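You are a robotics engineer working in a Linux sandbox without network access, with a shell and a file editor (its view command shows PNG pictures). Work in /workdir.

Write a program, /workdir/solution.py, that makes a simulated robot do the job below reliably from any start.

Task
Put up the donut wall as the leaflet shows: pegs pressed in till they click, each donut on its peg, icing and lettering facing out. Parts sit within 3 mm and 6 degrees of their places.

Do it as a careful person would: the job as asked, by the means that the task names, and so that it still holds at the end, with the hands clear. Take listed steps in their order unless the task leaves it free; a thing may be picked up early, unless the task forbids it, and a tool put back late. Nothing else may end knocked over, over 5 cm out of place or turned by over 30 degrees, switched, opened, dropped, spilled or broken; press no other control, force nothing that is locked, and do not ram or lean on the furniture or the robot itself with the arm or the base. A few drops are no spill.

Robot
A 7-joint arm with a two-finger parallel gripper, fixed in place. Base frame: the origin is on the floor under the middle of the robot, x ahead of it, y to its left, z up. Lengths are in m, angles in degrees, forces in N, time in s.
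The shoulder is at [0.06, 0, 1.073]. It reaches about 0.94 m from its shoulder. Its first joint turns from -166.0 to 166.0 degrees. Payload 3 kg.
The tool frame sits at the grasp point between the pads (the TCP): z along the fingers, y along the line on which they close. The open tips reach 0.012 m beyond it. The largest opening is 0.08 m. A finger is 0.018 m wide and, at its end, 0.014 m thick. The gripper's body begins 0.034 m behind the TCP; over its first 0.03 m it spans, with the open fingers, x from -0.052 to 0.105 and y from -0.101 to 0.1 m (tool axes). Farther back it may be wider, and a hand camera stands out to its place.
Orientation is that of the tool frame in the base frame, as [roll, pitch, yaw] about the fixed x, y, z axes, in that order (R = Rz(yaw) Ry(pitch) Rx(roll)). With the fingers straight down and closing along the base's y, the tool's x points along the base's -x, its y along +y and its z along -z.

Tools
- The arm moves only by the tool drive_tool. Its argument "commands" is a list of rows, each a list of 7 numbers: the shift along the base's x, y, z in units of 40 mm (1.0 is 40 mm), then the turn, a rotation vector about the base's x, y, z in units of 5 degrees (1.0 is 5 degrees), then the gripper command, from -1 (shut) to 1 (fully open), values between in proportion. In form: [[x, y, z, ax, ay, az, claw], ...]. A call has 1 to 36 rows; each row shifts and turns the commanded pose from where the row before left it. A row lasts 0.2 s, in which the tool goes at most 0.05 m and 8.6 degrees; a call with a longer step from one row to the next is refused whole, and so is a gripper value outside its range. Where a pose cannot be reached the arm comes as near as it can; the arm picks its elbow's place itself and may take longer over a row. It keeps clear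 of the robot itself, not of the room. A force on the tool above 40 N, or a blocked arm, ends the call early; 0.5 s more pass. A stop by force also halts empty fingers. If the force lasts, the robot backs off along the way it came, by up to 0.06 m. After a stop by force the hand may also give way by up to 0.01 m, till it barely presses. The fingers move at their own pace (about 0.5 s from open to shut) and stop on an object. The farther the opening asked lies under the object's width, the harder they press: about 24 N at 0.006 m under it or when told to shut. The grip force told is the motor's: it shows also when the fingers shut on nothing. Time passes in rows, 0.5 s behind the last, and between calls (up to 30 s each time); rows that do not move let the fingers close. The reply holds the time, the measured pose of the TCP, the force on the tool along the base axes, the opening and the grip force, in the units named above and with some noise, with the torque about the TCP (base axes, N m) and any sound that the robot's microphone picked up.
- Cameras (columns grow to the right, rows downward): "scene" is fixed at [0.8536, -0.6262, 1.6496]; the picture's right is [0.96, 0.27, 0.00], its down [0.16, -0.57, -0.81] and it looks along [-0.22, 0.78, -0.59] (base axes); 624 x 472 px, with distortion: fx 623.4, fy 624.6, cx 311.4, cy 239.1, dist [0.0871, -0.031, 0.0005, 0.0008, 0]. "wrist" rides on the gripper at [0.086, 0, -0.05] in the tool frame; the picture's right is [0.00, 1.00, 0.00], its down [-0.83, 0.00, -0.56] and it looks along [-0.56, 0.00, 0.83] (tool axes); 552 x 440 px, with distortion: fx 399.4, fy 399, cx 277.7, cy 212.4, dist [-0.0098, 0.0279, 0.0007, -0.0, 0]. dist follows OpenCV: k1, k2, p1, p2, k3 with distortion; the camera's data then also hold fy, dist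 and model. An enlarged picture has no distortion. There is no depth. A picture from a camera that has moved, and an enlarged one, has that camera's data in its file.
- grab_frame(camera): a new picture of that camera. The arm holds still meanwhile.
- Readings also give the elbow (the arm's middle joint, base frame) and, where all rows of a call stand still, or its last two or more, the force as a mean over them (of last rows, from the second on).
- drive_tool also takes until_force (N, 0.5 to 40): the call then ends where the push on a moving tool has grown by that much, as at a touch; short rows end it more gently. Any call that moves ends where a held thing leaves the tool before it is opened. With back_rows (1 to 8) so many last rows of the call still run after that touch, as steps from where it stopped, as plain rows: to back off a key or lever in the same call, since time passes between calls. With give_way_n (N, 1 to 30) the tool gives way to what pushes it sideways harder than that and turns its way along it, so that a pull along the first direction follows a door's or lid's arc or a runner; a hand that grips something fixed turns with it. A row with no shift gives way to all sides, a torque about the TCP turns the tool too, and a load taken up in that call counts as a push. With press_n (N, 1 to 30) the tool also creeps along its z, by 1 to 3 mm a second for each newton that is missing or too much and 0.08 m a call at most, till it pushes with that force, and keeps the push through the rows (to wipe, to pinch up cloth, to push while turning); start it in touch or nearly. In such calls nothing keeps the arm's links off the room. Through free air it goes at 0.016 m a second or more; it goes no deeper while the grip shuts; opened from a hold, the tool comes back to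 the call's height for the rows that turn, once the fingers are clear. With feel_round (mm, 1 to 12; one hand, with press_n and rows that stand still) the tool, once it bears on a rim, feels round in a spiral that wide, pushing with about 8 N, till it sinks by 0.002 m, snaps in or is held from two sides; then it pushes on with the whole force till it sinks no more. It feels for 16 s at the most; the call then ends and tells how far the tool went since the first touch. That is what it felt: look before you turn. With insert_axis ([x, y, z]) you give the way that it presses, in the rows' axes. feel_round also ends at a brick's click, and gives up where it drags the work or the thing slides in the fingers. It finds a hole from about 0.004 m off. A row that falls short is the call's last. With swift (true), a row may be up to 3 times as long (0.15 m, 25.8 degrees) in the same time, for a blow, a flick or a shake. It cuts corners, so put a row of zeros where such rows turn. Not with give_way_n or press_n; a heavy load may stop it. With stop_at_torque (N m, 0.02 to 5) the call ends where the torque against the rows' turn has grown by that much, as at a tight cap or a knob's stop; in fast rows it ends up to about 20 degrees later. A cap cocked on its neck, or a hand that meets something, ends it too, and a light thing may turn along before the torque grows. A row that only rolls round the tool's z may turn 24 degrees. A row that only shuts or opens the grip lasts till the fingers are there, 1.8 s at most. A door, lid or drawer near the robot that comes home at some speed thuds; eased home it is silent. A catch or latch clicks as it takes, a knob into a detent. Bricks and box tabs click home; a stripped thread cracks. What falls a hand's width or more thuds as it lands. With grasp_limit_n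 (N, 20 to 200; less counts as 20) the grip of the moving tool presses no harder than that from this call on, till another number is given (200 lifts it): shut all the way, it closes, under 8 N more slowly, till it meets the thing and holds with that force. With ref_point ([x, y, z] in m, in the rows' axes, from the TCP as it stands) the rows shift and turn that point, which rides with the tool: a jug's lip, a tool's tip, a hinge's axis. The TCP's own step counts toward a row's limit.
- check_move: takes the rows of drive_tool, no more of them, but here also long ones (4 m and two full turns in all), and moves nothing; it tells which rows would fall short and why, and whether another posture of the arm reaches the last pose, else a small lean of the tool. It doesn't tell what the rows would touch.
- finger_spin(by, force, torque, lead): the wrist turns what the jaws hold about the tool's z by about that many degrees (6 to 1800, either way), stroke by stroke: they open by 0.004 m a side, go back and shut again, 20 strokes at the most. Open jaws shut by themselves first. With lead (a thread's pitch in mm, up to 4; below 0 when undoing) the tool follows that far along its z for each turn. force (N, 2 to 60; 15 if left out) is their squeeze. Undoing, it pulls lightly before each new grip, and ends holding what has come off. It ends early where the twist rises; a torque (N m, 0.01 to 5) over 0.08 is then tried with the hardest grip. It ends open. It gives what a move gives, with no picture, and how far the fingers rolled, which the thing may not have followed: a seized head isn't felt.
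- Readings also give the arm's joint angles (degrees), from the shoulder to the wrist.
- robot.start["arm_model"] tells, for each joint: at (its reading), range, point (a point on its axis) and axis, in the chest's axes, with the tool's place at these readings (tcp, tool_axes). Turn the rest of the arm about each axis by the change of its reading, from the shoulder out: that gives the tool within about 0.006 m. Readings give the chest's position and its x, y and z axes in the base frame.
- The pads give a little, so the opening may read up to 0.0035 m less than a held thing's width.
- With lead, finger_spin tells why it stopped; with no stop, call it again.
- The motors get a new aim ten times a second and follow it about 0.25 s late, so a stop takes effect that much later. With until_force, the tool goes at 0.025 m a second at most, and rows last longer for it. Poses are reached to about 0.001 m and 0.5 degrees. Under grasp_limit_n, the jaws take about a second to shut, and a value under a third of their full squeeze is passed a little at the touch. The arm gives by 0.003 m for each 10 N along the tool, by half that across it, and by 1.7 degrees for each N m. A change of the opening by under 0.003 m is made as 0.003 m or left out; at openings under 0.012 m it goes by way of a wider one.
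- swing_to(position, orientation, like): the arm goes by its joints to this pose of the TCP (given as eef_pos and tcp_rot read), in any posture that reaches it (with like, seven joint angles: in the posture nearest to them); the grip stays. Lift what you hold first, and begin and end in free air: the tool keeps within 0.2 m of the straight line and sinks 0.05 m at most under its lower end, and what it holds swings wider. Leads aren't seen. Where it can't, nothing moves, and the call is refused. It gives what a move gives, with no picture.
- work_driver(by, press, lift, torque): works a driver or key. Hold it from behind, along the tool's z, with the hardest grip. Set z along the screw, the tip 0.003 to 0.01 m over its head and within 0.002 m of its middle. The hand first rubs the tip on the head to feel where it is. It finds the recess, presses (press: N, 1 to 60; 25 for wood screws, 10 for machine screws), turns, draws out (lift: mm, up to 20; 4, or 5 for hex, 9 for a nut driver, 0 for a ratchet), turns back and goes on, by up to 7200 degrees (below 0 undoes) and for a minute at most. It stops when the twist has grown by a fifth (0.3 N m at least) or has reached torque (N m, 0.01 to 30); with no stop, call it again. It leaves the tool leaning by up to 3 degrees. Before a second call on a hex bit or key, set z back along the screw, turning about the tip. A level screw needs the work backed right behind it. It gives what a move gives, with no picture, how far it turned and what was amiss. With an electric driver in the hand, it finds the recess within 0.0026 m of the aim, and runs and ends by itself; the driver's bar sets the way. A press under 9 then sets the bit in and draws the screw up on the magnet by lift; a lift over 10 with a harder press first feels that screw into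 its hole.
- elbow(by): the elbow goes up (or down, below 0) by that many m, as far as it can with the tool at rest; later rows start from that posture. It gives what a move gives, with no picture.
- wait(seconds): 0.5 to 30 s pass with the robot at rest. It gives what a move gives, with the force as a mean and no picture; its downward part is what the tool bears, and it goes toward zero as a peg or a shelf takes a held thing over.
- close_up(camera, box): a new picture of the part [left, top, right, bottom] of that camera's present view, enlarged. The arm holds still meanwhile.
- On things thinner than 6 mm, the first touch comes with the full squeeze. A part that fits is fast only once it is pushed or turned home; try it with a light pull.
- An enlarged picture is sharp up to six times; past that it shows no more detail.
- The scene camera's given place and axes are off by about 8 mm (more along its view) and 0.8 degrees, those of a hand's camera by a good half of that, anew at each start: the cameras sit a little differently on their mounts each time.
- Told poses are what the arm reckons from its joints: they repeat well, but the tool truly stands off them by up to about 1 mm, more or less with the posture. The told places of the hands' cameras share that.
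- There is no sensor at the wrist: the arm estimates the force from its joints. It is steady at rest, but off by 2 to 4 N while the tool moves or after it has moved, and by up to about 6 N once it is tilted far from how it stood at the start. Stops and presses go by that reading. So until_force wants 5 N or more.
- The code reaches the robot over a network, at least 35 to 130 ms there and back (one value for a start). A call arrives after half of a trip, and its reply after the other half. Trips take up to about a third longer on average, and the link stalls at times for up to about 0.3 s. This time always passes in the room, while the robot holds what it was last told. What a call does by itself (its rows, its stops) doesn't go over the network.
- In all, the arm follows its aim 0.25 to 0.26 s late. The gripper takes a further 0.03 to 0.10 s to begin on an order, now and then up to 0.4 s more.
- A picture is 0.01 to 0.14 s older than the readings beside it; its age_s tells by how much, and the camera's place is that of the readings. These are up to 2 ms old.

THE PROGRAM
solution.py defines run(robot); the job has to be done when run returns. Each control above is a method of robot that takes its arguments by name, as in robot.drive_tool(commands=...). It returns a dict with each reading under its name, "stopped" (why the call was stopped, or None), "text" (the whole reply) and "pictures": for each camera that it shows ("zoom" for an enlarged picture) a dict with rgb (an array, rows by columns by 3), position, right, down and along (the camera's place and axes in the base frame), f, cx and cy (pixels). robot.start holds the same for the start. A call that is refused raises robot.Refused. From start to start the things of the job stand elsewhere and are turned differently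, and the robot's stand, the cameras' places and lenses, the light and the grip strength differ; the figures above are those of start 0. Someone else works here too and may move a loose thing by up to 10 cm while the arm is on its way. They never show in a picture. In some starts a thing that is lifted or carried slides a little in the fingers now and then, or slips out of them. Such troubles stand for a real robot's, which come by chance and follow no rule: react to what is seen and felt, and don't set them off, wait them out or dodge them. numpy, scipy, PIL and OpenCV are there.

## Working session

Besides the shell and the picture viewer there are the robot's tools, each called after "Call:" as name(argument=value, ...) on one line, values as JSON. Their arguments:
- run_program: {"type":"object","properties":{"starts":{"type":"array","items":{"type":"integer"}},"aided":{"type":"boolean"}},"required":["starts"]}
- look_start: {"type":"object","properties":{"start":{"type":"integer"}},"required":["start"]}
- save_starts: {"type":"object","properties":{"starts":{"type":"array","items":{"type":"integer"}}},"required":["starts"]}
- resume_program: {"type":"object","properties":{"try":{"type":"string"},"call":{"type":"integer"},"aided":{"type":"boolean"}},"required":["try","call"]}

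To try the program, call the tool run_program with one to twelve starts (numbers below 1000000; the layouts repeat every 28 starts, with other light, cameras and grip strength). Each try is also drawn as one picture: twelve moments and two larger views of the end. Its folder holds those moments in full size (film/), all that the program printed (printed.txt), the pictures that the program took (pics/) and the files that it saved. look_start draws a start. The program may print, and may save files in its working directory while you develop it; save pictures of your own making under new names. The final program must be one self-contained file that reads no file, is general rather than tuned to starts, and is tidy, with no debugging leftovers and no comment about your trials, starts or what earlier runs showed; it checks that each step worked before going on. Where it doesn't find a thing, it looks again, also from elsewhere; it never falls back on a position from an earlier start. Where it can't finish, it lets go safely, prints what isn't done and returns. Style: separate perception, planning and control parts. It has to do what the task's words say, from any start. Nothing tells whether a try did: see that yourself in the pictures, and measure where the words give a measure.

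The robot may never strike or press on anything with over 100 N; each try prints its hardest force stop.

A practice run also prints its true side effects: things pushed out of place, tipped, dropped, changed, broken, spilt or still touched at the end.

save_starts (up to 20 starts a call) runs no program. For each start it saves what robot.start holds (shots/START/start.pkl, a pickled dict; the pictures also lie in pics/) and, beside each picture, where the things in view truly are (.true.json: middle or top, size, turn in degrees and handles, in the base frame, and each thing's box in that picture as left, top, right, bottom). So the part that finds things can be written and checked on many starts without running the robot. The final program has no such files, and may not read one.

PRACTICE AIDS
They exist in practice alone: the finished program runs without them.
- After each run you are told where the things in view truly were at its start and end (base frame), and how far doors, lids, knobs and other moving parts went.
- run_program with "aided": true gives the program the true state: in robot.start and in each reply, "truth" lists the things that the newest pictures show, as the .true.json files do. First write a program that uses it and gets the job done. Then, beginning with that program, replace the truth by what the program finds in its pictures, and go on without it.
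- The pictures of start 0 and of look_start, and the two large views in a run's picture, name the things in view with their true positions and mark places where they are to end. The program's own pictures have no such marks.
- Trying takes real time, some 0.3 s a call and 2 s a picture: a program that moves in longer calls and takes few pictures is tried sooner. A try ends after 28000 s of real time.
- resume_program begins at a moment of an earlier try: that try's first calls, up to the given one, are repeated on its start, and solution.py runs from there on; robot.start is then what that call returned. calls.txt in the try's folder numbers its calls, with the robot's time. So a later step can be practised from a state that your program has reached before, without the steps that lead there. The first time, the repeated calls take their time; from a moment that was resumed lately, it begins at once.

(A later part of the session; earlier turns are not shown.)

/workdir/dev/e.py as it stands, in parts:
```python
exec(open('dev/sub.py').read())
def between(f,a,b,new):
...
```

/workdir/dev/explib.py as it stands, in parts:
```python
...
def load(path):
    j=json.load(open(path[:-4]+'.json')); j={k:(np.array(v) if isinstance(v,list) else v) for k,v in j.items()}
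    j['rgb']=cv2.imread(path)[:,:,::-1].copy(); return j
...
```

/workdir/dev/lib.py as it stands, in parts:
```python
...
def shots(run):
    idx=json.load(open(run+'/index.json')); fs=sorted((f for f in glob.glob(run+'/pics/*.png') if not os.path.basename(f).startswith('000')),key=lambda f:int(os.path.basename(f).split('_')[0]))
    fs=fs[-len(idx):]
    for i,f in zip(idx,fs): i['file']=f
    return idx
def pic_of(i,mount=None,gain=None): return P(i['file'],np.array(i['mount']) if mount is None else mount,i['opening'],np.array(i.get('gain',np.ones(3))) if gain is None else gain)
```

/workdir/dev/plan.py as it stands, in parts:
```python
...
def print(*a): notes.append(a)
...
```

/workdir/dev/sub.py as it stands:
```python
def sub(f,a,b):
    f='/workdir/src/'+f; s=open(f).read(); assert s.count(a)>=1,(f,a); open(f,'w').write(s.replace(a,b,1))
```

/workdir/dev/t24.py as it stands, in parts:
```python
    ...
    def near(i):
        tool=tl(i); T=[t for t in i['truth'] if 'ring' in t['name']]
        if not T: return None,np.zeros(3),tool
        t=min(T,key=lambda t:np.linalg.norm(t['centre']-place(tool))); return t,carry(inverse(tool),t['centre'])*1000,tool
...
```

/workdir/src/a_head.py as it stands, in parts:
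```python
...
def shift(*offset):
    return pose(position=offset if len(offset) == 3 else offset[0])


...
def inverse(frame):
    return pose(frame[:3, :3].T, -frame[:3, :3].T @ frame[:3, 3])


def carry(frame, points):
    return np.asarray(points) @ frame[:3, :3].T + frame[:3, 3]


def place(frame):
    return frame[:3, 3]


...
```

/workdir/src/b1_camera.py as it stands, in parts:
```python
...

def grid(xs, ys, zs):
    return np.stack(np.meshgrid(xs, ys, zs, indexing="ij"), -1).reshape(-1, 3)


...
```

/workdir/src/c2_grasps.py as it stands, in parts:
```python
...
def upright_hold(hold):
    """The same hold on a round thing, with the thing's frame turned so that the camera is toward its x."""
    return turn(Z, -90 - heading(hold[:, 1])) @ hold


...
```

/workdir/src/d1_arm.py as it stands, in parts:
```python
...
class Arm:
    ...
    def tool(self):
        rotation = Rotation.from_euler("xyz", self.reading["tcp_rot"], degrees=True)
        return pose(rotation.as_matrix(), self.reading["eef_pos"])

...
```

View /workdir/dev/g.png

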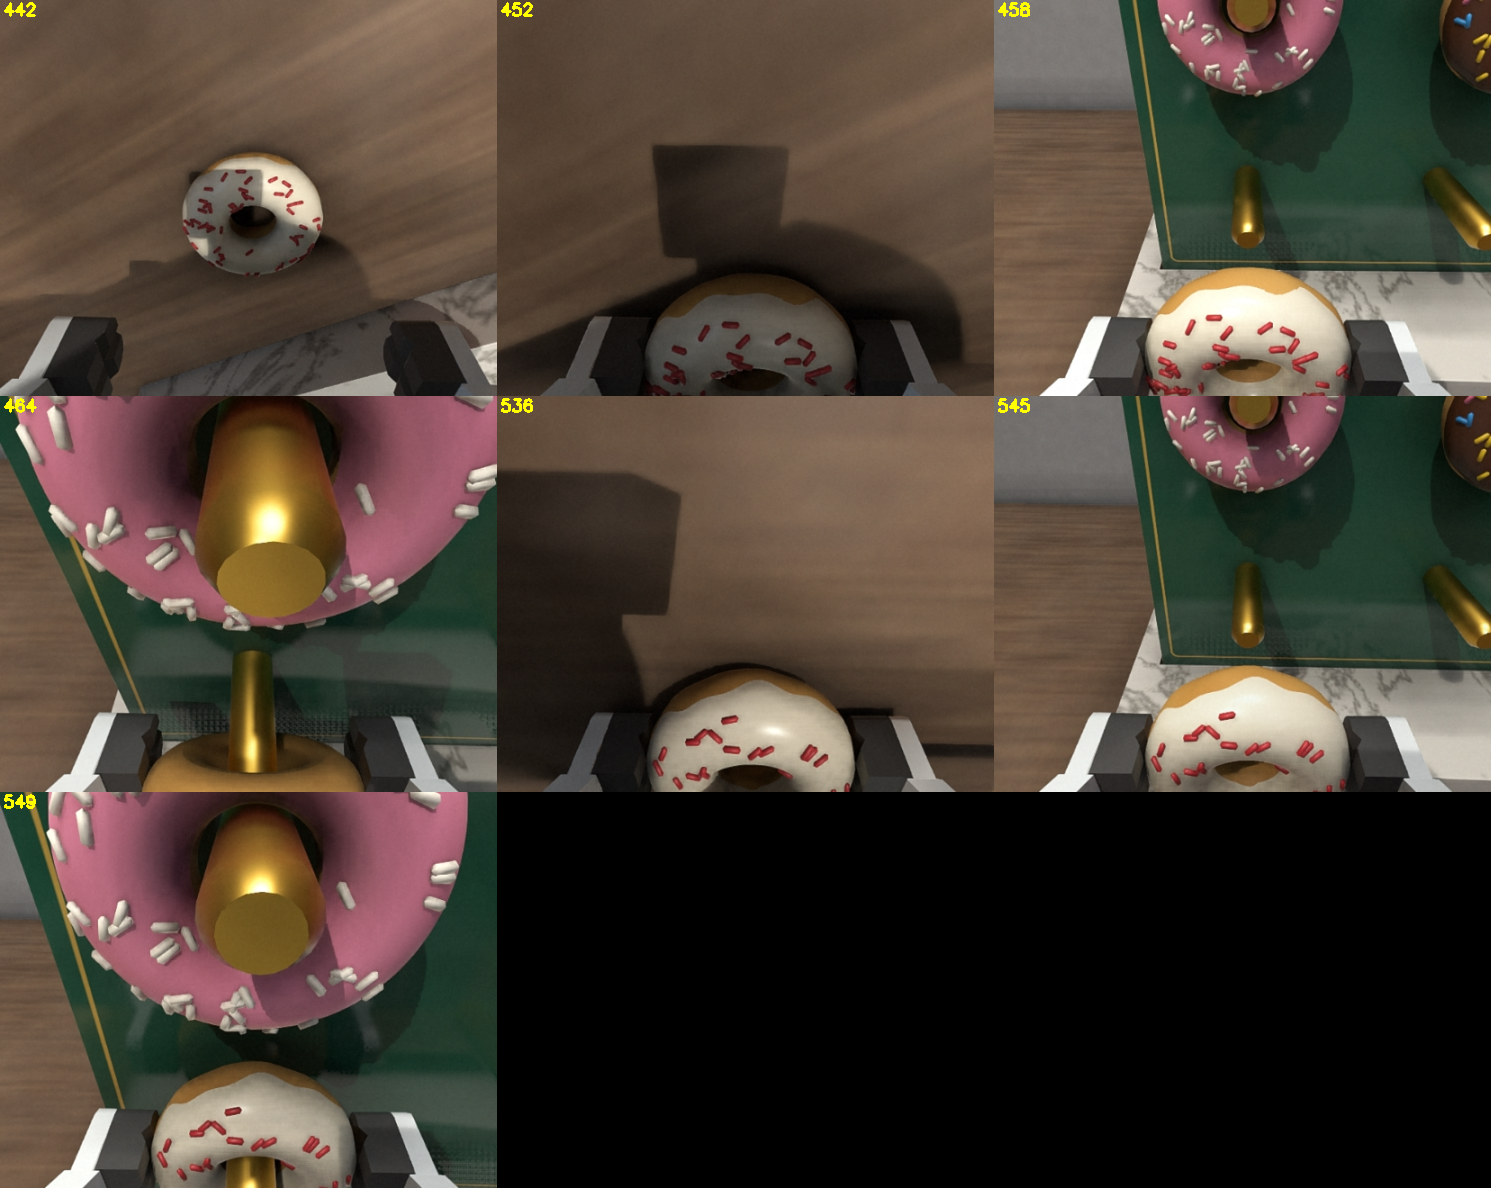

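```bash
cd /workdir && ls -d runs/*/index.json | sed 's/runs.//; s/.index.json//' | tr '\n' ' '; echo; grep -h "slid \[" runs/0*/log.txt runs/0*/printed.txt 2>/dev/null | awk '{print $NF}' | sort -n | awk '{a[int($1*10)]++} END{for(k=0;k<=10;k++) print k/10, a[k]+0}'; cat dev/run_dev.py; cat dev/dbg.py; python - <<'EOF'
import json
I=json.load(open('/workdir/runs/039_start131/index.json'))
for i in I[-22:-10]: print({k:(v if k not in('truth','mount','gain') else '..') for k,v in i.items()})
EOF
```

```text
014_start5 014_start8 015_start10 015_start11 015_start12 015_start13 015_start14 015_start15 015_start17 015_start18 015_start19 015_start20 015_start21 015_start22 016_start12 018_start12 019_start28 019_start29 019_start30 019_start31 019_start32 019_start33 019_start34 019_start35 019_start36 019_start37 021_start36 021_start37 021_start38 021_start39 021_start41 021_start42 021_start44 021_start47 021_start48 021_start53 022_start28 022_start29 022_start32 022_start33 022_start36 022_start37 022_start38 022_start44 023_start29 023_start32 023_start35 023_start36 023_start37 023_start39 023_start41 023_start47 023_start48 023_start53 024_start29 024_start32 024_start35 024_start36 024_start37 024_start41 024_start47 024_start53 025_start29 025_start32 025_start35 025_start36 025_start37 025_start41 025_start47 025_start53 026_start23 026_start24 026_start25 026_start26 026_start27 026_start40 026_start43 026_start45 026_start46 026_start49 026_start50 026_start55 027_start24 027_start43 027_start46 027_start51 027_start54 027_start56 027_start57 027_start58 027_start59 027_start60 027_start61 027_start62 039_start103 039_start104 039_start106 039_start107 039_start110 039_start111 039_start131 039_start132 039_start134 039_start138 039_start139 039_start162 040_start134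 
0 2
0.1 26
0.2 55
0.3 23
0.4 8
0.5 19
0.6 16
0.7 22
0.8 136
0.9 611
1 38
def run(robot):
    robot=Spy(robot); job=Job(robot); robot.arm=job.arm
    import builtins
    robot.drops={}; robot.rng=np.random.default_rng(int(abs(robot.start['eef_pos'][0])*1e5))
    globals()['print']=lambda *a: robot.log('## '+' '.join(str(x) for x in a))
    np.set_printoptions(precision=4,suppress=True)
    try: job.do()
    except Exception as e:
        import traceback; robot.log('## FAIL '+traceback.format_exc()); builtins.print('FAIL',repr(e))
    job.stand_clear(); print('END: ',job.undone())
    json.dump(dict(foot=job.foot is not None and job.foot.tolist()),open('state.json','w'))
    robot.wait(seconds=3); robot.grab_frame(camera='scene'); job.look()
import json, io, contextlib
class Spy:
    """wraps the robot: keeps truth and an index of pictures"""
    def __init__(s,robot):
        s._r=robot; s.start=robot.start; s.Refused=robot.Refused; s.n=0; s.index=[]; s.truth=list(robot.start.get('truth',[])); s.tag=''; s.last=robot.start; s.pics=0
    def __getattr__(s,name):
        f=getattr(s._r,name)
        def call(**kw):
            s.n+=1
            step=s.where().split('>begin')[0] if name=='swing_to' and s.arm.load.boxes else ''
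            if step in s.drops and s.drops[step][0]>0 and s.rng.random()<s.drops[step][1]:
                s.drops[step][0]-=1; q=s.arm.joints+s.rng.uniform(0.15,1)*(np.radians(kw['like'])-s.arm.joints); T=forward(q)[0]
                s._r.swing_to(position=place(T).tolist(),orientation=Rotation.from_matrix(T[:3,:3]).as_euler('xyz',degrees=True).tolist(),like=np.degrees(q).tolist())
                s._r.drive_tool(commands=[[0,0,0,0,0,0,0.6]]*2); s._r.wait(seconds=1); r=s._r.drive_tool(commands=[[0,0,0,0,0,0,s.arm.width/0.04-1]]*6); s.n+=3
                r['grip_force']=0.0; s.last=r; s.log('## INJECT %s %s'%(carry(inverse(s.arm.room.middle),place(T)).round(3),r['text'].count('thud'))); return r
            try: r=f(**kw)
            except s.Refused as e: s.log('%d REFUSED %s %s'%(s.n,name,e)); raise
            if 'eef_pos' in r:
                s.last=r
                extra=[l for l in r['text'].splitlines() if l.startswith(('heard','the tool went'))]
                s.log('%d %s %s t %.0f p %s F %s op %.4f g %.1f q %s %s %s'%(s.n,name,{k:v for k,v in kw.items() if k not in('commands','position','orientation','like','insert_axis')} or '',r['time'],r['eef_pos'],r['force'],r['opening'],r['grip_force'],np.round(r['joint angles']).astype(int).tolist(),(r['stopped'] or '')[:70],extra or ''))
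            if r.get('pictures'):
                s.truth=r.get('truth',[]); s.pics+=1
                s.index.append(dict(n=s.n,tag=s.where(),kind=list(r['pictures'])[0],opening=s.last['opening'],truth=s.truth,mount=s.arm.mount.tolist(),gain=np.array(s.arm.gain).tolist()))
                json.dump(s.index,open('index.json','w'))
                s.log('%d PIC #%d %s'%(s.n,s.pics-1,s.where()))
                if kw.get('camera')=='scene':
                    for t in s.truth:
                        if t['centre'][2]<0.815 and ('ring donut' in t['name'] and (t['tilt']>3 or carry(inverse(s.arm.room.middle),t['centre'])[1]>-0.15) or 'donut sign' in t['name'] or 'donut peg' in t['name'] and t['tilt']>5): s.log('## LIES %s %s tilt %s'%(t['name'][:12],carry(inverse(s.arm.room.middle),t['centre']).round(3),t['tilt']))
            return r
        return call
    arm=None; drops={}; rng=np.random.default_rng(1)
    def where(s):
        import traceback
        return '>'.join(f.name+(':%d'%f.lineno)*0 for f in traceback.extract_stack() if f.name not in('call','where','look','run','<module>','<lambda>','attempt','do','<genexpr>','<listcomp>','hang_donuts') and 'solution' in f.filename)
    def log(s,t):
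        with open('log.txt','a') as f: f.write(t+'\n')
    def things(s,name): return [t for t in s.truth if name in t['name']]
{'n': 481, 'tag': 'hang_donut', 'kind': 'wrist', 'opening': 0.0641, 'truth': '..', 'mount': '..', 'gain': '..'}
{'n': 486, 'tag': 'hang_donut>find_a_donut>flat_donut>measure_donut>close_views>view', 'kind': 'wrist', 'opening': 0.0641, 'truth': '..', 'mount': '..', 'gain': '..'}
{'n': 488, 'tag': 'hang_donut>find_a_donut>flat_donut>measure_donut>close_views>view', 'kind': 'wrist', 'opening': 0.0641, 'truth': '..', 'mount': '..', 'gain': '..'}
{'n': 490, 'tag': 'hang_donut>take_donut', 'kind': 'wrist', 'opening': 0.0641, 'truth': '..', 'mount': '..', 'gain': '..'}
{'n': 500, 'tag': 'hang_donut>take_donut>clasp', 'kind': 'wrist', 'opening': 0.051, 'truth': '..', 'mount': '..', 'gain': '..'}
{'n': 506, 'tag': 'hang_donut', 'kind': 'wrist', 'opening': 0.051, 'truth': '..', 'mount': '..', 'gain': '..'}
{'n': 509, 'tag': 'hang_donut>release_donut', 'kind': 'wrist', 'opening': 0.0509, 'truth': '..', 'mount': '..', 'gain': '..'}
{'n': 512, 'tag': 'hang_donut', 'kind': 'wrist', 'opening': 0.064, 'truth': '..', 'mount': '..', 'gain': '..'}
{'n': 516, 'tag': 'inspect>wall_views>view', 'kind': 'wrist', 'opening': 0.064, 'truth': '..', 'mount': '..', 'gain': '..'}
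{'n': 518, 'tag': 'inspect>wall_views>view', 'kind': 'wrist', 'opening': 0.064, 'truth': '..', 'mount': '..', 'gain': '..'}
{'n': 520, 'tag': 'inspect>wall_views>view', 'kind': 'wrist', 'opening': 0.064, 'truth': '..', 'mount': '..', 'gain': '..'}
{'n': 525, 'tag': 'move_donut', 'kind': 'wrist', 'opening': 0.064, 'truth': '..', 'mount': '..', 'gain': '..'}
```

```bash
cd /workdir && sed -n 1,140p src/b1_camera.py
```

```text
# ------------------------------------------------------------------------------------------------
# Perception: pictures and the fitting of outlines
# ------------------------------------------------------------------------------------------------
CAMERA = pose(np.c_[[0, 1, 0], [-0.8270, 0, -0.5622], [-0.5622, 0, 0.8270]], [0.086, 0, -0.05])
LIGHT, WARM, GOLD = np.eye(3)
HUES = np.float32([[100, -100, 0], [-100, 200, -100]])


def tones(rgb):
    """Brightness, and two hues that shadows leave alone: red over green, and yellow beyond that."""
    return 0.5 * rgb.mean(-1), *np.moveaxis(np.log(rgb + 6) @ HUES.T, -1, 0)


class Box:
    """A box of the given size round the origin of a pose."""

    def __init__(self, frame, size):
        self.frame, self.half = frame, np.asarray(size, float) / 2

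    @classmethod
    def between(cls, frame, low, high):
        low, high = np.minimum(low, high), np.maximum(low, high)
        return cls(frame @ shift((low + high) / 2), high - low)

    @classmethod
    def on(cls, frame, size):
        """The box that stands on the origin of the pose."""
        return cls(frame @ shift(0, 0, size[2] / 2), size)

    def moved(self, frame):
        return Box(frame @ self.frame, 2 * self.half)

    def grown(self, margin):
        return Box(self.frame, 2 * (self.half + margin))

    def filled(self, spacing):
        """Points throughout the box."""
        return carry(self.frame, grid(*[np.linspace(-half, half, 2 + int(2 * half / spacing)) for half in self.half]))

    def holds(self, point, margin=0.0):
        return bool((np.abs(carry(inverse(self.frame), point)) < self.half + margin).all())

    def hides(self, eye, points):
        start = carry(inverse(self.frame), eye)
        way = carry(inverse(self.frame), points) - start
        way = np.where(np.abs(way) < 1e-9, 1e-9, way)
        first, second = (-self.half - start) / way, (self.half - start) / way
        enter, leave = np.minimum(first, second).max(-1), np.maximum(first, second).min(-1)
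        return (enter < leave) & (enter < 1) & (leave > 0)


def finger_boxes(opening):
    """The two fingers in the tool frame."""
    steps = [(0.0105, 0.0145, -0.010, 0.012), (0.0105, 0.021, -0.022, -0.010), (0.012, 0.027, -0.036, -0.022)]
    return [Box.between(np.eye(4), (-x, side * opening / 2, back), (x, side * (opening / 2 + y), front))
            for side in (-1, 1) for x, y, back, front in steps]


def board_boxes(board):
    return [Box.on(board, BOARD), Box.on(board @ shift(0, 0, BOARD[2]), TAB)]


def peg_box(peg):
    return Box.between(peg, (-PEG_RADIUS, -PEG_RADIUS, -PEG_TENON), (PEG_RADIUS, PEG_RADIUS, PEG_BODY))


def donut_boxes(donut):
    """Three boxes that together are about the donut's size."""
    return [Box(donut @ turn(Z, angle), (2 * DONUT_RADIUS, 1.15 * DONUT_RADIUS, DONUT_HEIGHT))
            for angle in (0, 60, 120)]


class Picture:
    """A picture of the hand's camera.

    `mount` is how the camera truly sits off its told place, and `gain` undoes its colour cast.
    """

    def __init__(self, shot, mount, gain, opening):
        self.raw = np.asarray(shot["rgb"], np.float32)
        self.rgb = self.raw * np.float32(gain)
        self.size = np.array(self.raw.shape[1::-1])
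        u, _, v = np.linalg.svd(np.c_[shot["right"], shot["down"], shot["along"]])
        self.told = pose(u @ v, shot["position"])
        self.tool = self.told @ inverse(CAMERA)
        self.mount, self.opening = mount, opening
        self.focal = np.array([shot["f"], shot.get("fy", shot["f"])])
        self.centre = np.array([shot["cx"], shot["cy"]])
        self.lens = np.asarray(shot.get("dist", np.zeros(5)), float)
        self.screens = [box.moved(self.tool).grown(0.0015) for box in finger_boxes(opening)]

    @property
    def frame(self):
        return self.told @ self.mount

    @property
    def eye(self):
        return place(self.frame)

    def behind(self, boxes, margin=0.002):
        """The same picture, in which these boxes count as hiding the view too."""
        other = copy.copy(self)
        other.screens = self.screens + [box.grown(margin) for box in boxes]
        return other

    def _distort(self, flat):
        k1, k2, p1, p2, k3 = self.lens
        x, y = flat[..., 0], flat[..., 1]
        r2 = np.minimum(x * x + y * y, 2.0)
        gain = 1 + r2 * (k1 + r2 * (k2 + r2 * k3))
        return np.stack([x * gain + 2 * p1 * x * y + p2 * (r2 + 2 * x * x),
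                         y * gain + 2 * p2 * x * y + p1 * (r2 + 2 * y * y)], -1)

    def project(self, points, remount=np.eye(4)):
        seen = carry(inverse(self.frame @ remount), points)
        flat = np.clip(seen[..., :2] / np.maximum(seen[..., 2:], 1e-4), -5, 5)
        return self._distort(flat) * self.focal + self.centre

    def rays(self, pixels):
        flat = target = (np.asarray(pixels, float) - self.centre) / self.focal
        for _ in range(4):
            flat = flat + target - self._distort(flat)
        return unit(np.concatenate([flat, np.ones_like(flat[..., :1])], -1)) @ self.frame[:3, :3].T

    def at_height(self, pixels, z):
        rays = self.rays(pixels)
        return self.eye + rays * (z - self.eye[2]) / np.minimum(rays[..., 2:], -1e-3)

    def shows(self, points, rim=3):
        pixels = self.project(points)
        shown = ((pixels > rim) & (pixels < self.size - 1 - rim)).all(-1)
        for box in self.screens:
            shown &= ~box.hides(self.eye, points)
        return shown

    def looks_down_on(self, points):
        return unit(self.eye - points)[..., 2] > 0.53

    def sample(self, pixels, image=None):
        pixels = np.asarray(pixels, np.float32)
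```

```bash
cd /workdir && sed -n 140,150p src/b1_camera.py; cat > dev/pairs.py <<'EOF'
exec(open('/workdir/dev/lib.py').read())
out=[]
for f in sorted(glob.glob('runs/*/index.json')):
    run=os.path.dirname(f)
    if int(run[5:8])<19: continue
    try: S=shots(run)
    except Exception as e: continue
    if not all('file' in i for i in S): continue
    for k,i in enumerate(S):
        if i['tag'].endswith('take_donut>clasp') and 'lay_out' not in i['tag']:
            a=pic_of(i); near=lambda j,p:min([t for t in j['truth'] if 'ring' in t['name']] or [dict(centre=[9,9,9],tilt=0,name='none')],key=lambda t:np.linalg.norm(t['centre']-place(p.tool)))
            t=near(i,a)
            if t['tilt']>3 or np.linalg.norm(t['centre']-place(a.tool))>0.015: continue
            hold=upright_hold(inverse(shift(t['centre']))@a.tool)
            for j in S[k+1:k+5]:
                if j['kind']!='wrist' or not (j['tag']=='hang_donut' and j is S[k+1] or j['tag'].endswith('release_donut') or '_note' in j['tag']): break
                b=pic_of(j); u=near(j,b)
                out.append(dict(run=run,a={x:i[x] for x in i if x!='truth'},b={x:j[x] for x in j if x!='truth'},hold=hold,centre=carry(inverse(b.tool@inverse(hold)),u['centre']),tilt=u['tilt'],name=t['name']))
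pickle.dump(out,open('dev/pairs.pkl','wb')); print(len(out)); d=np.array([np.linalg.norm(o['centre']) for o in out])*1000
print(np.histogram(d,[0,1,2,3,5,8,12,20,1e9]))
EOF
python dev/pairs.py
```

```text
        pixels = np.asarray(pixels, np.float32)
        grid = pixels.reshape(pixels.shape[0], -1, 2)
        values = cv2.remap(self.rgb if image is None else image, grid, None, cv2.INTER_LINEAR,
                           borderMode=cv2.BORDER_REPLICATE)
        return values.reshape(pixels.shape[:-1] + values.shape[2:])

    def tones_at(self, points):
        """Brightness and the two hues at those of the points that the picture shows."""
        points = np.reshape(points, (-1, 3))
        return tones(self.sample(self.project(points), cv2.GaussianBlur(self.rgb, (0, 0), 0.7))[self.shows(points)])

673
(array([ 49, 144, 208, 152,  18,   3,   1,  98]), array([0.0e+00, 1.0e+00, 2.0e+00, 3.0e+00, 5.0e+00, 8.0e+00, 1.2e+01, 2.0e+01, 1.0e+09]))
```

```bash
cd /workdir && cp -r src src_041 && python - <<'EOF'
exec(open('dev/sub.py').read())
sub('b1_camera.py','''def grid(xs, ys, zs):
    return np.stack(np.meshgrid(xs, ys, zs, indexing="ij"), -1).reshape(-1, 3)''','''def grid(*axes):
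    return np.stack(np.meshgrid(*axes, indexing="ij"), -1).reshape(-1, len(axes))''')
EOF
OMP_NUM_THREADS=1 OPENBLAS_NUM_THREADS=1 timeout 570 python dev/slid2.py
```

```text
old time 0.22 likeness pct [0.3674 0.4448 0.647  0.81   0.94  ] none 13
  err sd [1.386  1.4975 1.2159 1.5794] mean [-0.5818 -0.0928  0.8466  0.1367] p99 [4.0002 4.52   4.1477 6.6513] max [ 7.3784  6.2978  6.4709 15.8822]
  gone likeness [0.33 0.33 0.34 0.34 0.34 0.34 0.35 0.36 0.36 0.38 0.44 0.47]
new time 0.28 likeness pct [0.5796 0.7448 0.807  0.86   0.95  ] none 0
  err sd [1.4201 1.4917 1.4317 2.3184] mean [-0.5144 -0.0986  0.7937  0.0954] p99 [5.0689 4.5143 3.6646 5.1552] max [ 8.1048  6.2978 17.4558 40.6056]
  gone likeness [0.43 0.44 0.44 0.45 0.45 0.46 0.48 0.48 0.49 0.54 0.55 0.58]
021_start37 263 _drive>_note brown [ 0. -0. -1.] | [0.9 5.9 4.1 1.8] | [0.89 5.82 4.   2.2 ] [ 0. -2. -0.]
021_start37 873 _drive>_note pink  [-0.  0.  1.] | [1.  3.  1.8 1. ] | [0.96 3.08 1.75 1.4 ] [ 0. -1.  0.]
023_start36 379 _drive>_note pink  [  0.   1. -11.] | [ 0.6 -1.8  4.5 12.1] | [ 0.66 -1.35  3.72  9.09] [1. 9. 0.]
023_start37 267 _drive>_note pink  [-0. -0. -1.] | [1.  2.6 2.2 1. ] | [0.98 2.44 2.02 1.21] [ 0. -1.  0.]
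023_start37 566 hang_donut brown [ 0.  2. -1.] | [0.4 nan nan nan] | [ 0.59 -1.78 -8.2  12.52] [  3. -13.   7.]
023_start39 606 elease_donut brown [ 2. -1. -1.] | [0.2 nan nan nan] | [  0.42   6.34  -7.78 -23.21] [ -1.  23. -16.]
025_start32 1055 elease_donut brown [ 0.  0. -1.] | [0.4 nan nan nan] | [0.38 2.16 1.37 0.83] [ 0. -1. -1.]
025_start35 824 elease_donut pink  [ 2.  1. -1.] | [ 1.  -2.7  0.3 -0.5] | [ 0.95 -2.65  0.37 -0.48] [0. 0. 0.]
025_start36 742 hang_donut pink  [-1.  1. -2.] | [ 1.  -3.2 -0.6 -0.3] | [ 0.95 -3.16 -0.68 -0.11] [0. 0. 0.]
025_start36 745 elease_donut pink  [-3.  2. -2.] | [ 1.  -2.3  0.6 -0.6] | [ 0.96 -2.62  0.37 -0.37] [0. 1. 0.]
025_start41 1274 elease_donut brown [ 2. -1.  3.] | [ 0.6 -2.9  0.8 -4.1] | [ 0.76 -1.85  0.25  1.03] [ 4. 23.  1.]
025_start41 1276 elease_donut brown [ 2. -2.  4.] | [0.4 nan nan nan] | [ 0.66 -4.97  0.57 -0.93] [ 1. 11.  8.]
025_start47 1133 hang_donut pink  [ 2.  1. -1.] | [ 1.  -2.7 -0.2 -0.3] | [ 0.95 -2.63 -0.22 -0.28] [ 0.  0. -0.]
025_start53 619 hang_donut white [ 0. -2. -3.] | [ 0.8  3.4  6.3 -5.9] | [0.99 1.8  3.09 0.29] [ 0. -1.  4.]
025_start53 623 elease_donut white [ 0. -3. -3.] | [ 0.8  4.   6.5 -4.9] | [0.98 1.23 1.97 2.47] [ 0. -2.  6.]
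025_start53 625 elease_donut white [ 0. -3. -3.] | [ 0.8  3.1  6.  -5.1] | [0.99 1.35 2.74 1.07] [ 0. -1.  5.]
026_start23 294 hang_donut brown [ 2. -1. -3.] | [ 0.9 -2.8  2.  -1.1] | [ 0.92 -2.79  2.03 -1.08] [ 0.  1. -0.]
026_start23 433 elease_donut white [ 2. -1. -3.] | [ 0.9 -2.9  2.2 -0.2] | [ 0.92 -2.88  2.28 -0.35] [ 0. -2.  0.]
026_start25 398 elease_donut white [-6.  3. -3.] | [ 0.6 -1.4 -2.1 15.8] | [ 0.81 -4.64  1.81 -1.91] [-1. -2.  4.]
026_start25 401 elease_donut white [-6.  2. -2.] | [ 0.6 -2.4 -2.5 15.9] | [ 0.81 -6.38  1.27 -2.86] [-2. -1.  3.]
026_start26 421 hang_donut white [ 2.  1. -0.] | [ 1.  -2.8 -0.3 -0.2] | [ 0.98 -2.3  -0.13  0.42] [0. 0. 0.]
026_start27 350 elease_donut white [-2. -2. -3.] | [ 0.9  3.5  2.9 -3.7] | [ 0.87  3.26  2.85 -3.04] [-2. -2.  2.]
026_start40 270 hang_donut brown [ 2.  2. -2.] | [ 0.9 -1.7  1.4  0. ] | [ 0.91 -3.59  0.82 -1.78] [0. 1. 1.]
026_start40 277 elease_donut brown [ 2.  3. -3.] | [ 0.9 -1.3  1.3  0.3] | [ 0.92 -3.02  0.76 -1.1 ] [0. 1. 1.]
026_start43 304 hang_donut pink  [ 3.  1. -4.] | [ 0.9 -3.4  2.  -1. ] | [ 0.92 -3.71  2.01 -1.6 ] [0. 1. 0.]
026_start43 307 elease_donut pink  [ 2.  1. -3.] | [ 0.8 -2.6  1.3 -0.8] | [ 0.84 -2.96  1.15 -0.95] [0. 2. 0.]
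026_start43 487 hang_donut pink  [ 0.  2. -3.] | [0.6 2.  2.5 3.3] | [0.84 0.78 2.31 1.64] [-0. -1. -3.]
026_start43 492 elease_donut pink  [ 0.  1. -3.] | [0.6 2.1 2.5 3.1] | [0.89 1.01 2.24 1.53] [ 0.  0. -3.]
026_start45 321 hang_donut white [-1.  1. -2.] | [ 0.5 -3.  -0.9 -2. ] | [ 0.97  0.54  0.45 -0.35] [-0.  0.  4.]
026_start45 325 elease_donut white [-4.  1. -0.] | [0.4 nan nan nan] | [ 0.93  2.   -0.33  2.82] [-0. 11.  4.]
026_start55 305 hang_donut white [-0.  0. -0.] | [ 1.  -1.  -1.1  0.2] | [ 0.95 -5.35 -3.65  4.59] [ 1. -4.  0.]
027_start43 261 hang_donut pink  [ 2.  1. -2.] | [ 0.9 -3.2  1.5 -1.3] | [ 0.93 -3.26  1.46 -1.12] [0. 1. 0.]
027_start43 265 elease_donut pink  [ 2.  2. -3.] | [ 0.9 -3.2  2.  -2.3] | [ 0.91 -2.59  2.3  -2.06] [-0.  2.  0.]
027_start43 429 hang_donut white [-9.  1. -2.] | [0.7 6.6 2.6 9.8] | [0.82 3.34 2.28 5.98] [ 2. -7. 17.]
027_start51 349 elease_donut white [ 0.  1. -1.] | [ 0.8 -1.2  1.3 -0.9] | [ 0.8   2.7   1.99 -0.27] [-1.  0. -1.]
027_start51 581 hang_donut brown [ 2. -1. -3.] | [ 0.9 -3.   2.   0.2] | [ 0.87 -1.93  2.53  0.21] [-0. -1.  0.]
027_start57 299 elease_donut brown [-0.  1. -3.] | [ 0.8 -1.3  1.6  0.1] | [ 0.93 -2.67  0.96 -0.5 ] [ 0.  0. -1.]
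027_start59 351 hang_donut white [-0.  1. -3.] | [ 1.  -5.7  1.2 -0.4] | [ 0.98 -0.44  1.87  0.21] [-0. -1.  0.]
027_start59 354 elease_donut white [-5.  1. -1.] | [0.2 nan nan nan] | [ 0.31  5.94  3.59 14.63] [  3.   9. -20.]
027_start60 415 elease_donut pink  [ 2. -2. -3.] | [ 1.  -3.6  1.5 -0.9] | [ 0.95 -4.12  1.57 -1.75] [0. 2. 0.]
027_start60 450 elease_donut brown [ 2.  0. -2.] | [ 0.5 -1.3  0.7  5.4] | [ 0.55 -1.89  0.99  3.77] [ 1. -3.  1.]
027_start60 454 elease_donut brown [ 2.  0. -3.] | [0.4 nan nan nan] | [0.49 0.63 3.55 1.05] [ 0. -1.  2.]
027_start61 422 hang_donut pink  [ 0.  2. -2.] | [0.6 0.1 1.2 1.1] | [ 0.96 -1.79  0.27 -0.68] [ 0.  0. -4.]
027_start61 428 elease_donut pink  [-0.  2. -3.] | [0.5 0.4 1.5 1.7] | [ 0.94 -1.13  0.73  0.27] [ 0. -0. -4.]
039_start103 406 hang_donut pink  [-1. -1. -3.] | [ 0.5  0.6  3.3 -0.8] | [ 0.95 -0.41  2.53  0.41] [-0. -1.  4.]
039_start103 409 elease_donut pink  [-1. -1. -3.] | [0.5 0.3 2.5 0.5] | [ 0.95 -0.93  1.76  1.12] [-0. -1.  4.]
039_start104 290 elease_donut brown [ 0. -1.  0.] | [0.4 nan nan nan] | [0.64 0.71 0.84 1.29] [-3. 17.  3.]
039_start106 290 hang_donut brown [-1. -5. -1.] | [0.9 2.8 1.1 1.1] | [0.9  2.67 1.24 1.09] [-1. -1.  0.]
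039_start106 293 elease_donut brown [-2. -5. -1.] | [0.8 3.1 1.3 1.4] | [0.85 3.19 1.55 1.01] [-1. -1. -0.]
039_start106 414 hang_donut white [-4. -1. -1.] | [1.  3.9 1.2 0.3] | [0.96 3.9  1.17 0.33] [0. 0. 0.]
039_start106 417 elease_donut white [-4. -2. -1.] | [ 0.9  4.   1.  -0.2] | [0.9  4.33 1.28 0.25] [-0. -0.  0.]
039_start106 476 hang_donut pink  [-3. -4. -0.] | [ 0.9  2.5  0.4 -0.2] | [ 0.92  2.5   0.42 -0.16] [-0.  0.  0.]
039_start106 479 elease_donut pink  [-3. -5. -1.] | [0.9 2.9 0.8 0.3] | [0.89 3.11 0.89 0.27] [-0.  0.  0.]
039_start110 402 hang_donut white [-2. -0. -1.] | [ 0.6 -1.4  0.4 -1. ] | [ 0.95 -0.25  1.15 -0.37] [ 0.  0. -4.]
039_start110 407 elease_donut white [-3. -0. -1.] | [ 0.5 -1.7 -0.3  2.7] | [ 0.8  -1.15  1.15 -0.46] [ 0.  1. -4.]
039_start110 410 elease_donut white [-3.  1. -1.] | [ 0.5 -1.5  0.2  0.1] | [ 0.81 -0.58  1.11 -0.49] [ 0.  1. -4.]
039_start111 528 hang_donut brown [ 0.  0. -4.] | [ 0.6 -7.4  2.1 -8.2] | [ 0.91 -1.14  2.43  2.23] [ 0. -2. -4.]
039_start111 531 elease_donut brown [-3. -0. -4.] | [0.4 nan nan nan] | [0.86 1.72 3.77 2.09] [ 0.  8. -6.]
039_start111 533 elease_donut brown [-3. -0. -3.] | [0.4 nan nan nan] | [0.85 0.7  2.78 1.95] [ 0.  8. -6.]
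039_start131 243 elease_donut pink  [-3.  1. -0.] | [ 0.6 -2.5 -2.3 -4.6] | [ 0.92 -0.01 -1.17 -0.96] [ 0.  1. -4.]
039_start131 245 elease_donut pink  [-3.  0. -0.] | [ 0.6 -4.7 -2.2 -7.8] | [ 0.92 -0.72 -0.9  -0.99] [ 0.  1. -4.]
039_start131 303 hang_donut white [-3.  1. -0.] | [0.4 nan nan nan] | [ 0.84  1.74  1.42 -0.46] [-1.  1.  7.]
039_start131 334 hang_donut white [-10.   2.  -1.] | [0.4 nan nan nan] | [ 0.67  2.05  0.92 -1.03] [  2.  -1. -10.]
039_start131 371 hang_donut white [-2.  1. -1.] | [ 0.9 -3.  -0.9 -0.9] | [ 0.98 -1.16  0.15 -0.27] [ 0. -1.  2.]
039_start131 374 elease_donut white [-1.  1. -0.] | [ 0.9 -3.3 -1.3 -0.2] | [ 0.98 -1.59 -0.43  0.39] [-0. -1.  2.]
039_start132 448 hang_donut pink  [ 2. -0. -2.] | [ 1.  -2.7  1.  -0.3] | [ 0.95 -2.6   1.1  -0.32] [0. 1. 0.]
039_start134 236 hang_donut pink  [-0.  0. -2.] | [0.7 3.5 4.1 4.1] | [ 0.93 -0.52  1.36  2.75] [-0. -3.  5.]
039_start134 239 elease_donut pink  [ 1. -0. 12.] | [0.2 nan nan nan] | [  0.24   8.1  -17.46 -40.61] [-1. 11. 18.]
039_start134 522 hang_donut pink  [ 1.  0. -3.] | [ 0.9 -2.7  0.6  1.2] | [ 0.96 -1.45  1.91 -0.04] [ 0. -0. -2.]
039_start134 551 hang_donut brown [ 1.  1. -3.] | [ 0.9 -2.8  1.2 -0.8] | [ 0.89 -3.06  1.16 -1.21] [ 1.  1. -0.]
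039_start134 554 elease_donut brown [ 0.  1. -3.] | [ 0.9 -3.3  2.3 -0.3] | [ 0.94 -3.38  2.29 -0.33] [0. 1. 0.]
039_start134 558 elease_donut brown [-1.  1. -3.] | [ 0.9 -3.   1.7 -0.4] | [ 0.94 -3.2   1.54 -0.35] [0. 1. 0.]
039_start138 297 hang_donut white [ 3.  0. -1.] | [ 0.9 -2.9  0.6 -0.9] | [ 0.95 -2.57  0.88 -1.08] [-0.  1.  1.]
039_start138 300 elease_donut white [ 3. -0. -1.] | [ 0.9 -3.5  0.6 -0.9] | [ 0.94 -3.14  0.84 -1.05] [-0.  1.  1.]
039_start138 398 hang_donut brown [3. 2. 1.] | [ 1.  -3.4 -1.5 -0.7] | [ 0.95 -3.24 -1.38 -0.66] [0. 0. 0.]
039_start138 402 elease_donut brown [3. 2. 0.] | [ 1.  -2.9 -0.5 -0.1] | [ 0.96 -2.52 -0.35 -0.06] [ 0. -1.  0.]
039_start139 271 hang_donut brown [-2. -1. -1.] | [0.9 3.1 0.2 0.7] | [0.95 3.03 0.19 0.75] [ 0. -1.  0.]
039_start139 275 elease_donut brown [-1. -1. -1.] | [1.  3.3 0.2 2.1] | [0.96 2.36 0.05 1.14] [ 0. -1.  0.]
039_start139 312 elease_donut white [-2. -2. -1.] | [ 1.  -3.1 -1.3  0.5] | [ 0.96 -2.52 -1.25  1.13] [-0. -1. -0.]
039_start139 461 hang_donut brown [-2.  0.  0.] | [ 0.9  2.3 -0.5  0.1] | [ 0.95  2.55 -0.55  0.48] [ 0. -0.  1.]
039_start139 468 elease_donut brown [-2.  0. -0.] | [ 0.9  2.5 -0.3  1.7] | [ 0.95  2.05 -0.4   1.08] [ 0. -1.  0.]
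```

```bash
cd /workdir && sed -n 286,507p src/d3_job.py
```

```text
        """Fetches the sign beforehand if the board, once it is up, would be in the way."""
        self.note_sign(self.find_fallen_sign() if self.sign_handled else self.find_standing_sign(everywhere=False))
        if self.sign is not None and not self.sign_grasp(self.room.supposing(board=board_boxes(self.seat)), self.sign):
            self.fetch_sign()

    def sign_error(self, pictures):
        """How far the sign is off its place on the tab, or None if it is not there."""
        home = self.board @ shift(0, 0, BOARD[2])
        sign = fit_hung_sign(pictures, home)
        print("sign seen", sign is not None and [part.round(4) for part in difference(np.eye(4), inverse(home) @ sign)])  # DEV
        return None if sign is None else apart(sign, home)

    def put_up_sign(self):
        if self.sign_up:
            return
        arm = self.arm
        self.find_the_sign()
        option = self.sign_grasp(self.room, self.sign)
        if not option:
            self.fetch_sign()
            raise Trouble("the sign had to be set down anew first")
        hold = self.take_sign(option, 0.05)
        option = self.begin(self.sign_way(hold))
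        if not option:
            raise Trouble("the tab is out of reach")
        seated = option.tools[1]
        arm.arrive(shift(0, 0, TAB[2] + 0.005) @ seated)
        arm.toward(shift(0, 0, -0.004) @ seated, 0.02, until_force=7)
        for feel in (3, 6):
            print("sign miss", (difference(seated, arm.tool)[0] * 1000).round(1))  # DEV
            if difference(seated, arm.tool)[0][2] > 0.006:
                arm.press(8, -Z, feel)
        if difference(seated, arm.tool)[0][2] > 0.008:
            arm.move(shift(0, 0, 0.03) @ arm.tool, speed=0.05)
            raise Trouble("the sign did not go onto the tab")
        self.sign_up = True
        self.note_sign(None)
        self.note_wall(self.board)
        self.let_go(0.05, 0.06)
        self.sign_error(self.wall_views([0]))

    # The pegs ------------------------------------------------------------------------------------
    def find_the_pegs(self):
        for holder in itertools.chain([self.peg_holder], map(find_peg_holder, self.survey(["left", "front"]))):
            if holder is None or not self.on_table(holder):
                continue
            for picture in itertools.islice(self.close_views(carry(holder, 0.03 * Z), 0.25), 2):
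                close = find_peg_holder(picture)
                if close is not None:
                    seats = [close @ shift(seat) for seat in PEG_SEATS]
                    self.peg_holder = close
                    self.note_pegs([seat for seat in seats if shows_peg(picture, seat) is not False])
                    self.room.expect_unseen(0.022)
                    return
        raise Missing("the pegs were not found")

    def note_pegs(self, pegs):
        self.standing_pegs = pegs
        self.room.things["pegs"] = [Box.on(self.peg_holder, PEG_HOLDER)] + [peg_box(peg) for peg in pegs]

    def peg_ways(self, hold):
        """The ways for a peg so held into a free hole, rolled as the hand needs; best with the camera on top."""
        options = []
        for rank, index in enumerate(index for index in PEG_ORDER if index not in self.pegs_in):
            for roll in range(0, 360, 15):
                rolled = turn(Z, roll) @ upright_hold(hold)
                tools = [on_wall(self.seat, index, out) @ rolled for out in (0.06, 0)]
                tools.append(tools[1] @ shift(0, 0, -0.06))
                gap = self.room.hand_gap(tools, 0.03).min()
                if gap > 0.003:
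                    options.append(Option(rank + 25 * (0.15 - place(rolled @ CAMERA)[0]) + 0.02 * min(roll, 360 - roll)
                                          + 200 * max(0.008 - gap, 0), tools, (index, rolled)))
        return options

    def grip_peg(self, peg, hold, width=0.03):
        """Takes and lifts the peg. Returns the hold."""
        arm = self.arm
        self.pinch(peg @ hold, width, between_fingers(PEG_SIZE, hold), [peg_box(peg)])
        hold = inverse(peg) @ arm.tool
        arm.move(shift(0, 0, 0.02) @ arm.aim, speed=0.04)
        arm.move(shift(0, 0, 0.055) @ arm.aim)
        return hold

    def take_standing_peg(self, pegs):
        """Returns the hold, and the pegs that are left. Till they are noted again, none counts as known."""
        options, everyone = [], self.standing_pegs
        holds = sum((holds for holds in PEG_HOLDS_BY_TILT if self.room.choose(self.peg_ways(holds[0][1]), None)), [])
        for peg in pegs:
            rank = 8 * carry(inverse(self.foot), place(peg))[1] + 3 * self.mishaps_at(peg)
            options += [option._replace(cost=option.cost + rank, hold=(peg, option.hold))
                        for option in grasps(self.room, peg, holds, 0.03, 0.055, 0.03)]
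        option = self.begin(options)
        self.standing_pegs = []
        if not option:
            self.mishaps += pegs
            raise Trouble("no peg is within reach")
        guess, hold = option.hold
        self.mishaps.append(guess)
        peg = fit_peg(self.look(), guess, 0.003, 0)
        if peg is None:
            raise Trouble("the peg is not where it was")
        hold, others = self.grip_peg(peg, hold), [other for other in everyone if other is not guess]
        self.note_pegs(others)
        self.standing_pegs = []
        return hold, others

    def fallen_peg_grasp(self, peg):
        """The grasp that takes a peg from this pose straight to a hole, or None."""
        room = self.room.supposing(fallen=[peg_box(peg)])
        return room.choose_first(grasps(room, peg, FALLEN_PEG_HOLDS, 0.03, 0.055, 0.03), self.arm.joints,
                                 lambda option: self.room.choose(self.peg_ways(option.hold), option.joints))[0]

    def take_fallen_peg(self, others):
        """Takes a peg that is none of these, and returns the hold. One that lies awkwardly is only moved."""
        self.note_pegs(others)
        self.standing_pegs = []
        known = self.room.boxes_of("hung pegs", "hung donuts", "donuts") + [peg_box(other) for other in others]
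        for peg, _ in self.find_fallen(peg_shape(), self.survey(["front", "left"]), known):
            peg = peg @ turn(Z, heading(-peg[2]))
            option, spot = self.fallen_peg_grasp(peg), None
            if not option:
                option, spot = self.plan_move(self.see_table(), grasps(self.room, peg, PEG_FETCHES, 0.066, 0.055, 0.03),
                                              on_its_side, lambda rest: [peg_box(rest)], self.fallen_peg_grasp)
            if option:
                self.arm.travel(option.joints)
                if not lies_there(self.look(), peg_shape(), peg):
                    raise Trouble("the peg is not where it was")
                hold = self.grip_peg(peg, option.hold, 0.066 if spot else 0.03)
                if not spot:
                    return hold
                self.put_down(spot)
                raise Trouble("the peg had to be set down anew first")
        self.pegs_lost = len(HOLES) - len(self.pegs_in) - len(others)
        raise Missing("no peg was found within reach")

    def push_home(self, hole, hold, feel):
        """Presses the held peg into the hole till it clicks. Returns whether it stays; if not, it is out again."""
        arm, axis = self.arm, -hole[:3, 2]
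        near, touching = (hole @ shift(0, 0, PEG_TENON + gap) @ hold for gap in (0.008, 0))
        arm.arrive(near, point=place(inverse(hold)))
        arm.clicked = False
        arm.toward(touching, 0.02, until_force=8)
        for newtons, spiral in ((8, feel), (10, None), (13, None), (13, 2), (16, None)):
            if not arm.clicked:
                arm.press(newtons, axis, spiral)
        print("peg", arm.clicked, (place(inverse(hole) @ arm.tool @ inverse(hold)) * 1000).round(1))  # DEV
        if arm.clicked:
            return True
        arm.toward(shift(-0.005 * axis) @ arm.tool, 0.02)
        if arm.toward(near, 0.02, until_force=10):
            return False
        arm.press(13, axis)
        arm.press(18, axis, 2)
        return arm.clicked or carry(inverse(hole), place(arm.tool @ inverse(hold)))[2] < 0

    def take_peg(self):
        """Returns the hold, and the pegs left in the holder. A fallen peg comes first, since it may be in the way."""
        if not self.standing_pegs:
            self.find_the_pegs()
        pegs = [peg for peg in self.standing_pegs if self.mishaps_at(peg) < 3]
        if pegs and len(pegs) + len(self.pegs_in) + self.pegs_lost >= len(HOLES):
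            return self.take_standing_peg(pegs)
        return self.take_fallen_peg(pegs), pegs

    def press_peg(self):
        arm = self.arm
        hold, others = self.take_peg()
        option = self.begin(self.peg_ways(hold))
        if not option:
            raise Trouble("no hole is within reach")
        index, hold = option.hold
        for feel in (3, 5, 7):
            picture = self.look(but=[*WALL, "load"])
            board = self.see_wall(picture.behind([box.moved(picture.tool) for box in arm.load.boxes]))
            hole = pose(on_wall(self.seat @ turn(Y, ROCK / 2), index)[:3, :3],
                        place(on_wall(self.for_the_hand(board), index)))
            if self.push_home(hole, hold, feel):
                break
            arm.move(option.tools[0])
        else:
            raise Trouble("the peg did not click in")
        self.hole_offsets.append(carry(inverse(board), place(arm.tool @ inverse(hold)))[1:] - HOLES[index])
        self.pegs_in.add(index)
        self.silent_pegs += [index] * (not arm.clicked)
        self.note_pegs(others)
        self.note_wall(self.board)
        arm.toward(shift(0.002 * hole[:3, 2]) @ arm.tool, 0.02)
        self.let_go(0.03, 0.06)

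    # The donuts ----------------------------------------------------------------------------------
    def measure_donut(self, face, guess):
        """The loose donut as two close pictures show it, and one of the pictures; or None if it is not there."""
        pictures = []
        for picture in self.close_views(place(guess), 0.16, (48, 58, 38, 68)):
            near = [donut for other, donut in self.see_donuts(picture) if other == face
                    and apart(donut, guess)[0] < 0.02]
            if near:
                pictures, guess = pictures + [picture], near[0]
            if len(pictures) == 2 or len(self.other_donuts(guess)) == len(self.loose_donuts):
                break
        donut, support = best_donut(pictures, guess, face) if pictures else (guess, 0)
        print("measured", face, place(donut), np.degrees(np.arccos(donut[2, 2])).round(), len(pictures), round(support, 2))  # DEV
        if support > 0.45:
            donut = along_axis(Z if donut[2, 2] > np.cos(np.radians(4.5)) else donut[:3, 2], place(donut))
            return above_table(donut, donut_shape(face)), pictures[0]
        self.note_donuts(self.other_donuts(guess))
        return None

    def flat_donut(self, colour):
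        """The handiest of the known donuts that lie with this icing up, as measure_donut gives it."""
        for _ in range(4):
            known = sorted((donut for face, donut in self.loose_donuts if face == colour),
                           key=lambda donut: apart(donut, shift(SHOULDER))[0] + self.mishaps_at(donut))
            measured = known and self.measure_donut(colour, known[0])
            if measured:
                return measured
        return None

    def short_of(self, colour):
        """Whether more donuts of this colour have yet to be hung than are known to lie with their icing up."""
        return (sum(face == colour for face, _ in self.loose_donuts)
                + sum(ICINGS[index] == colour for index in self.donuts_on)
```

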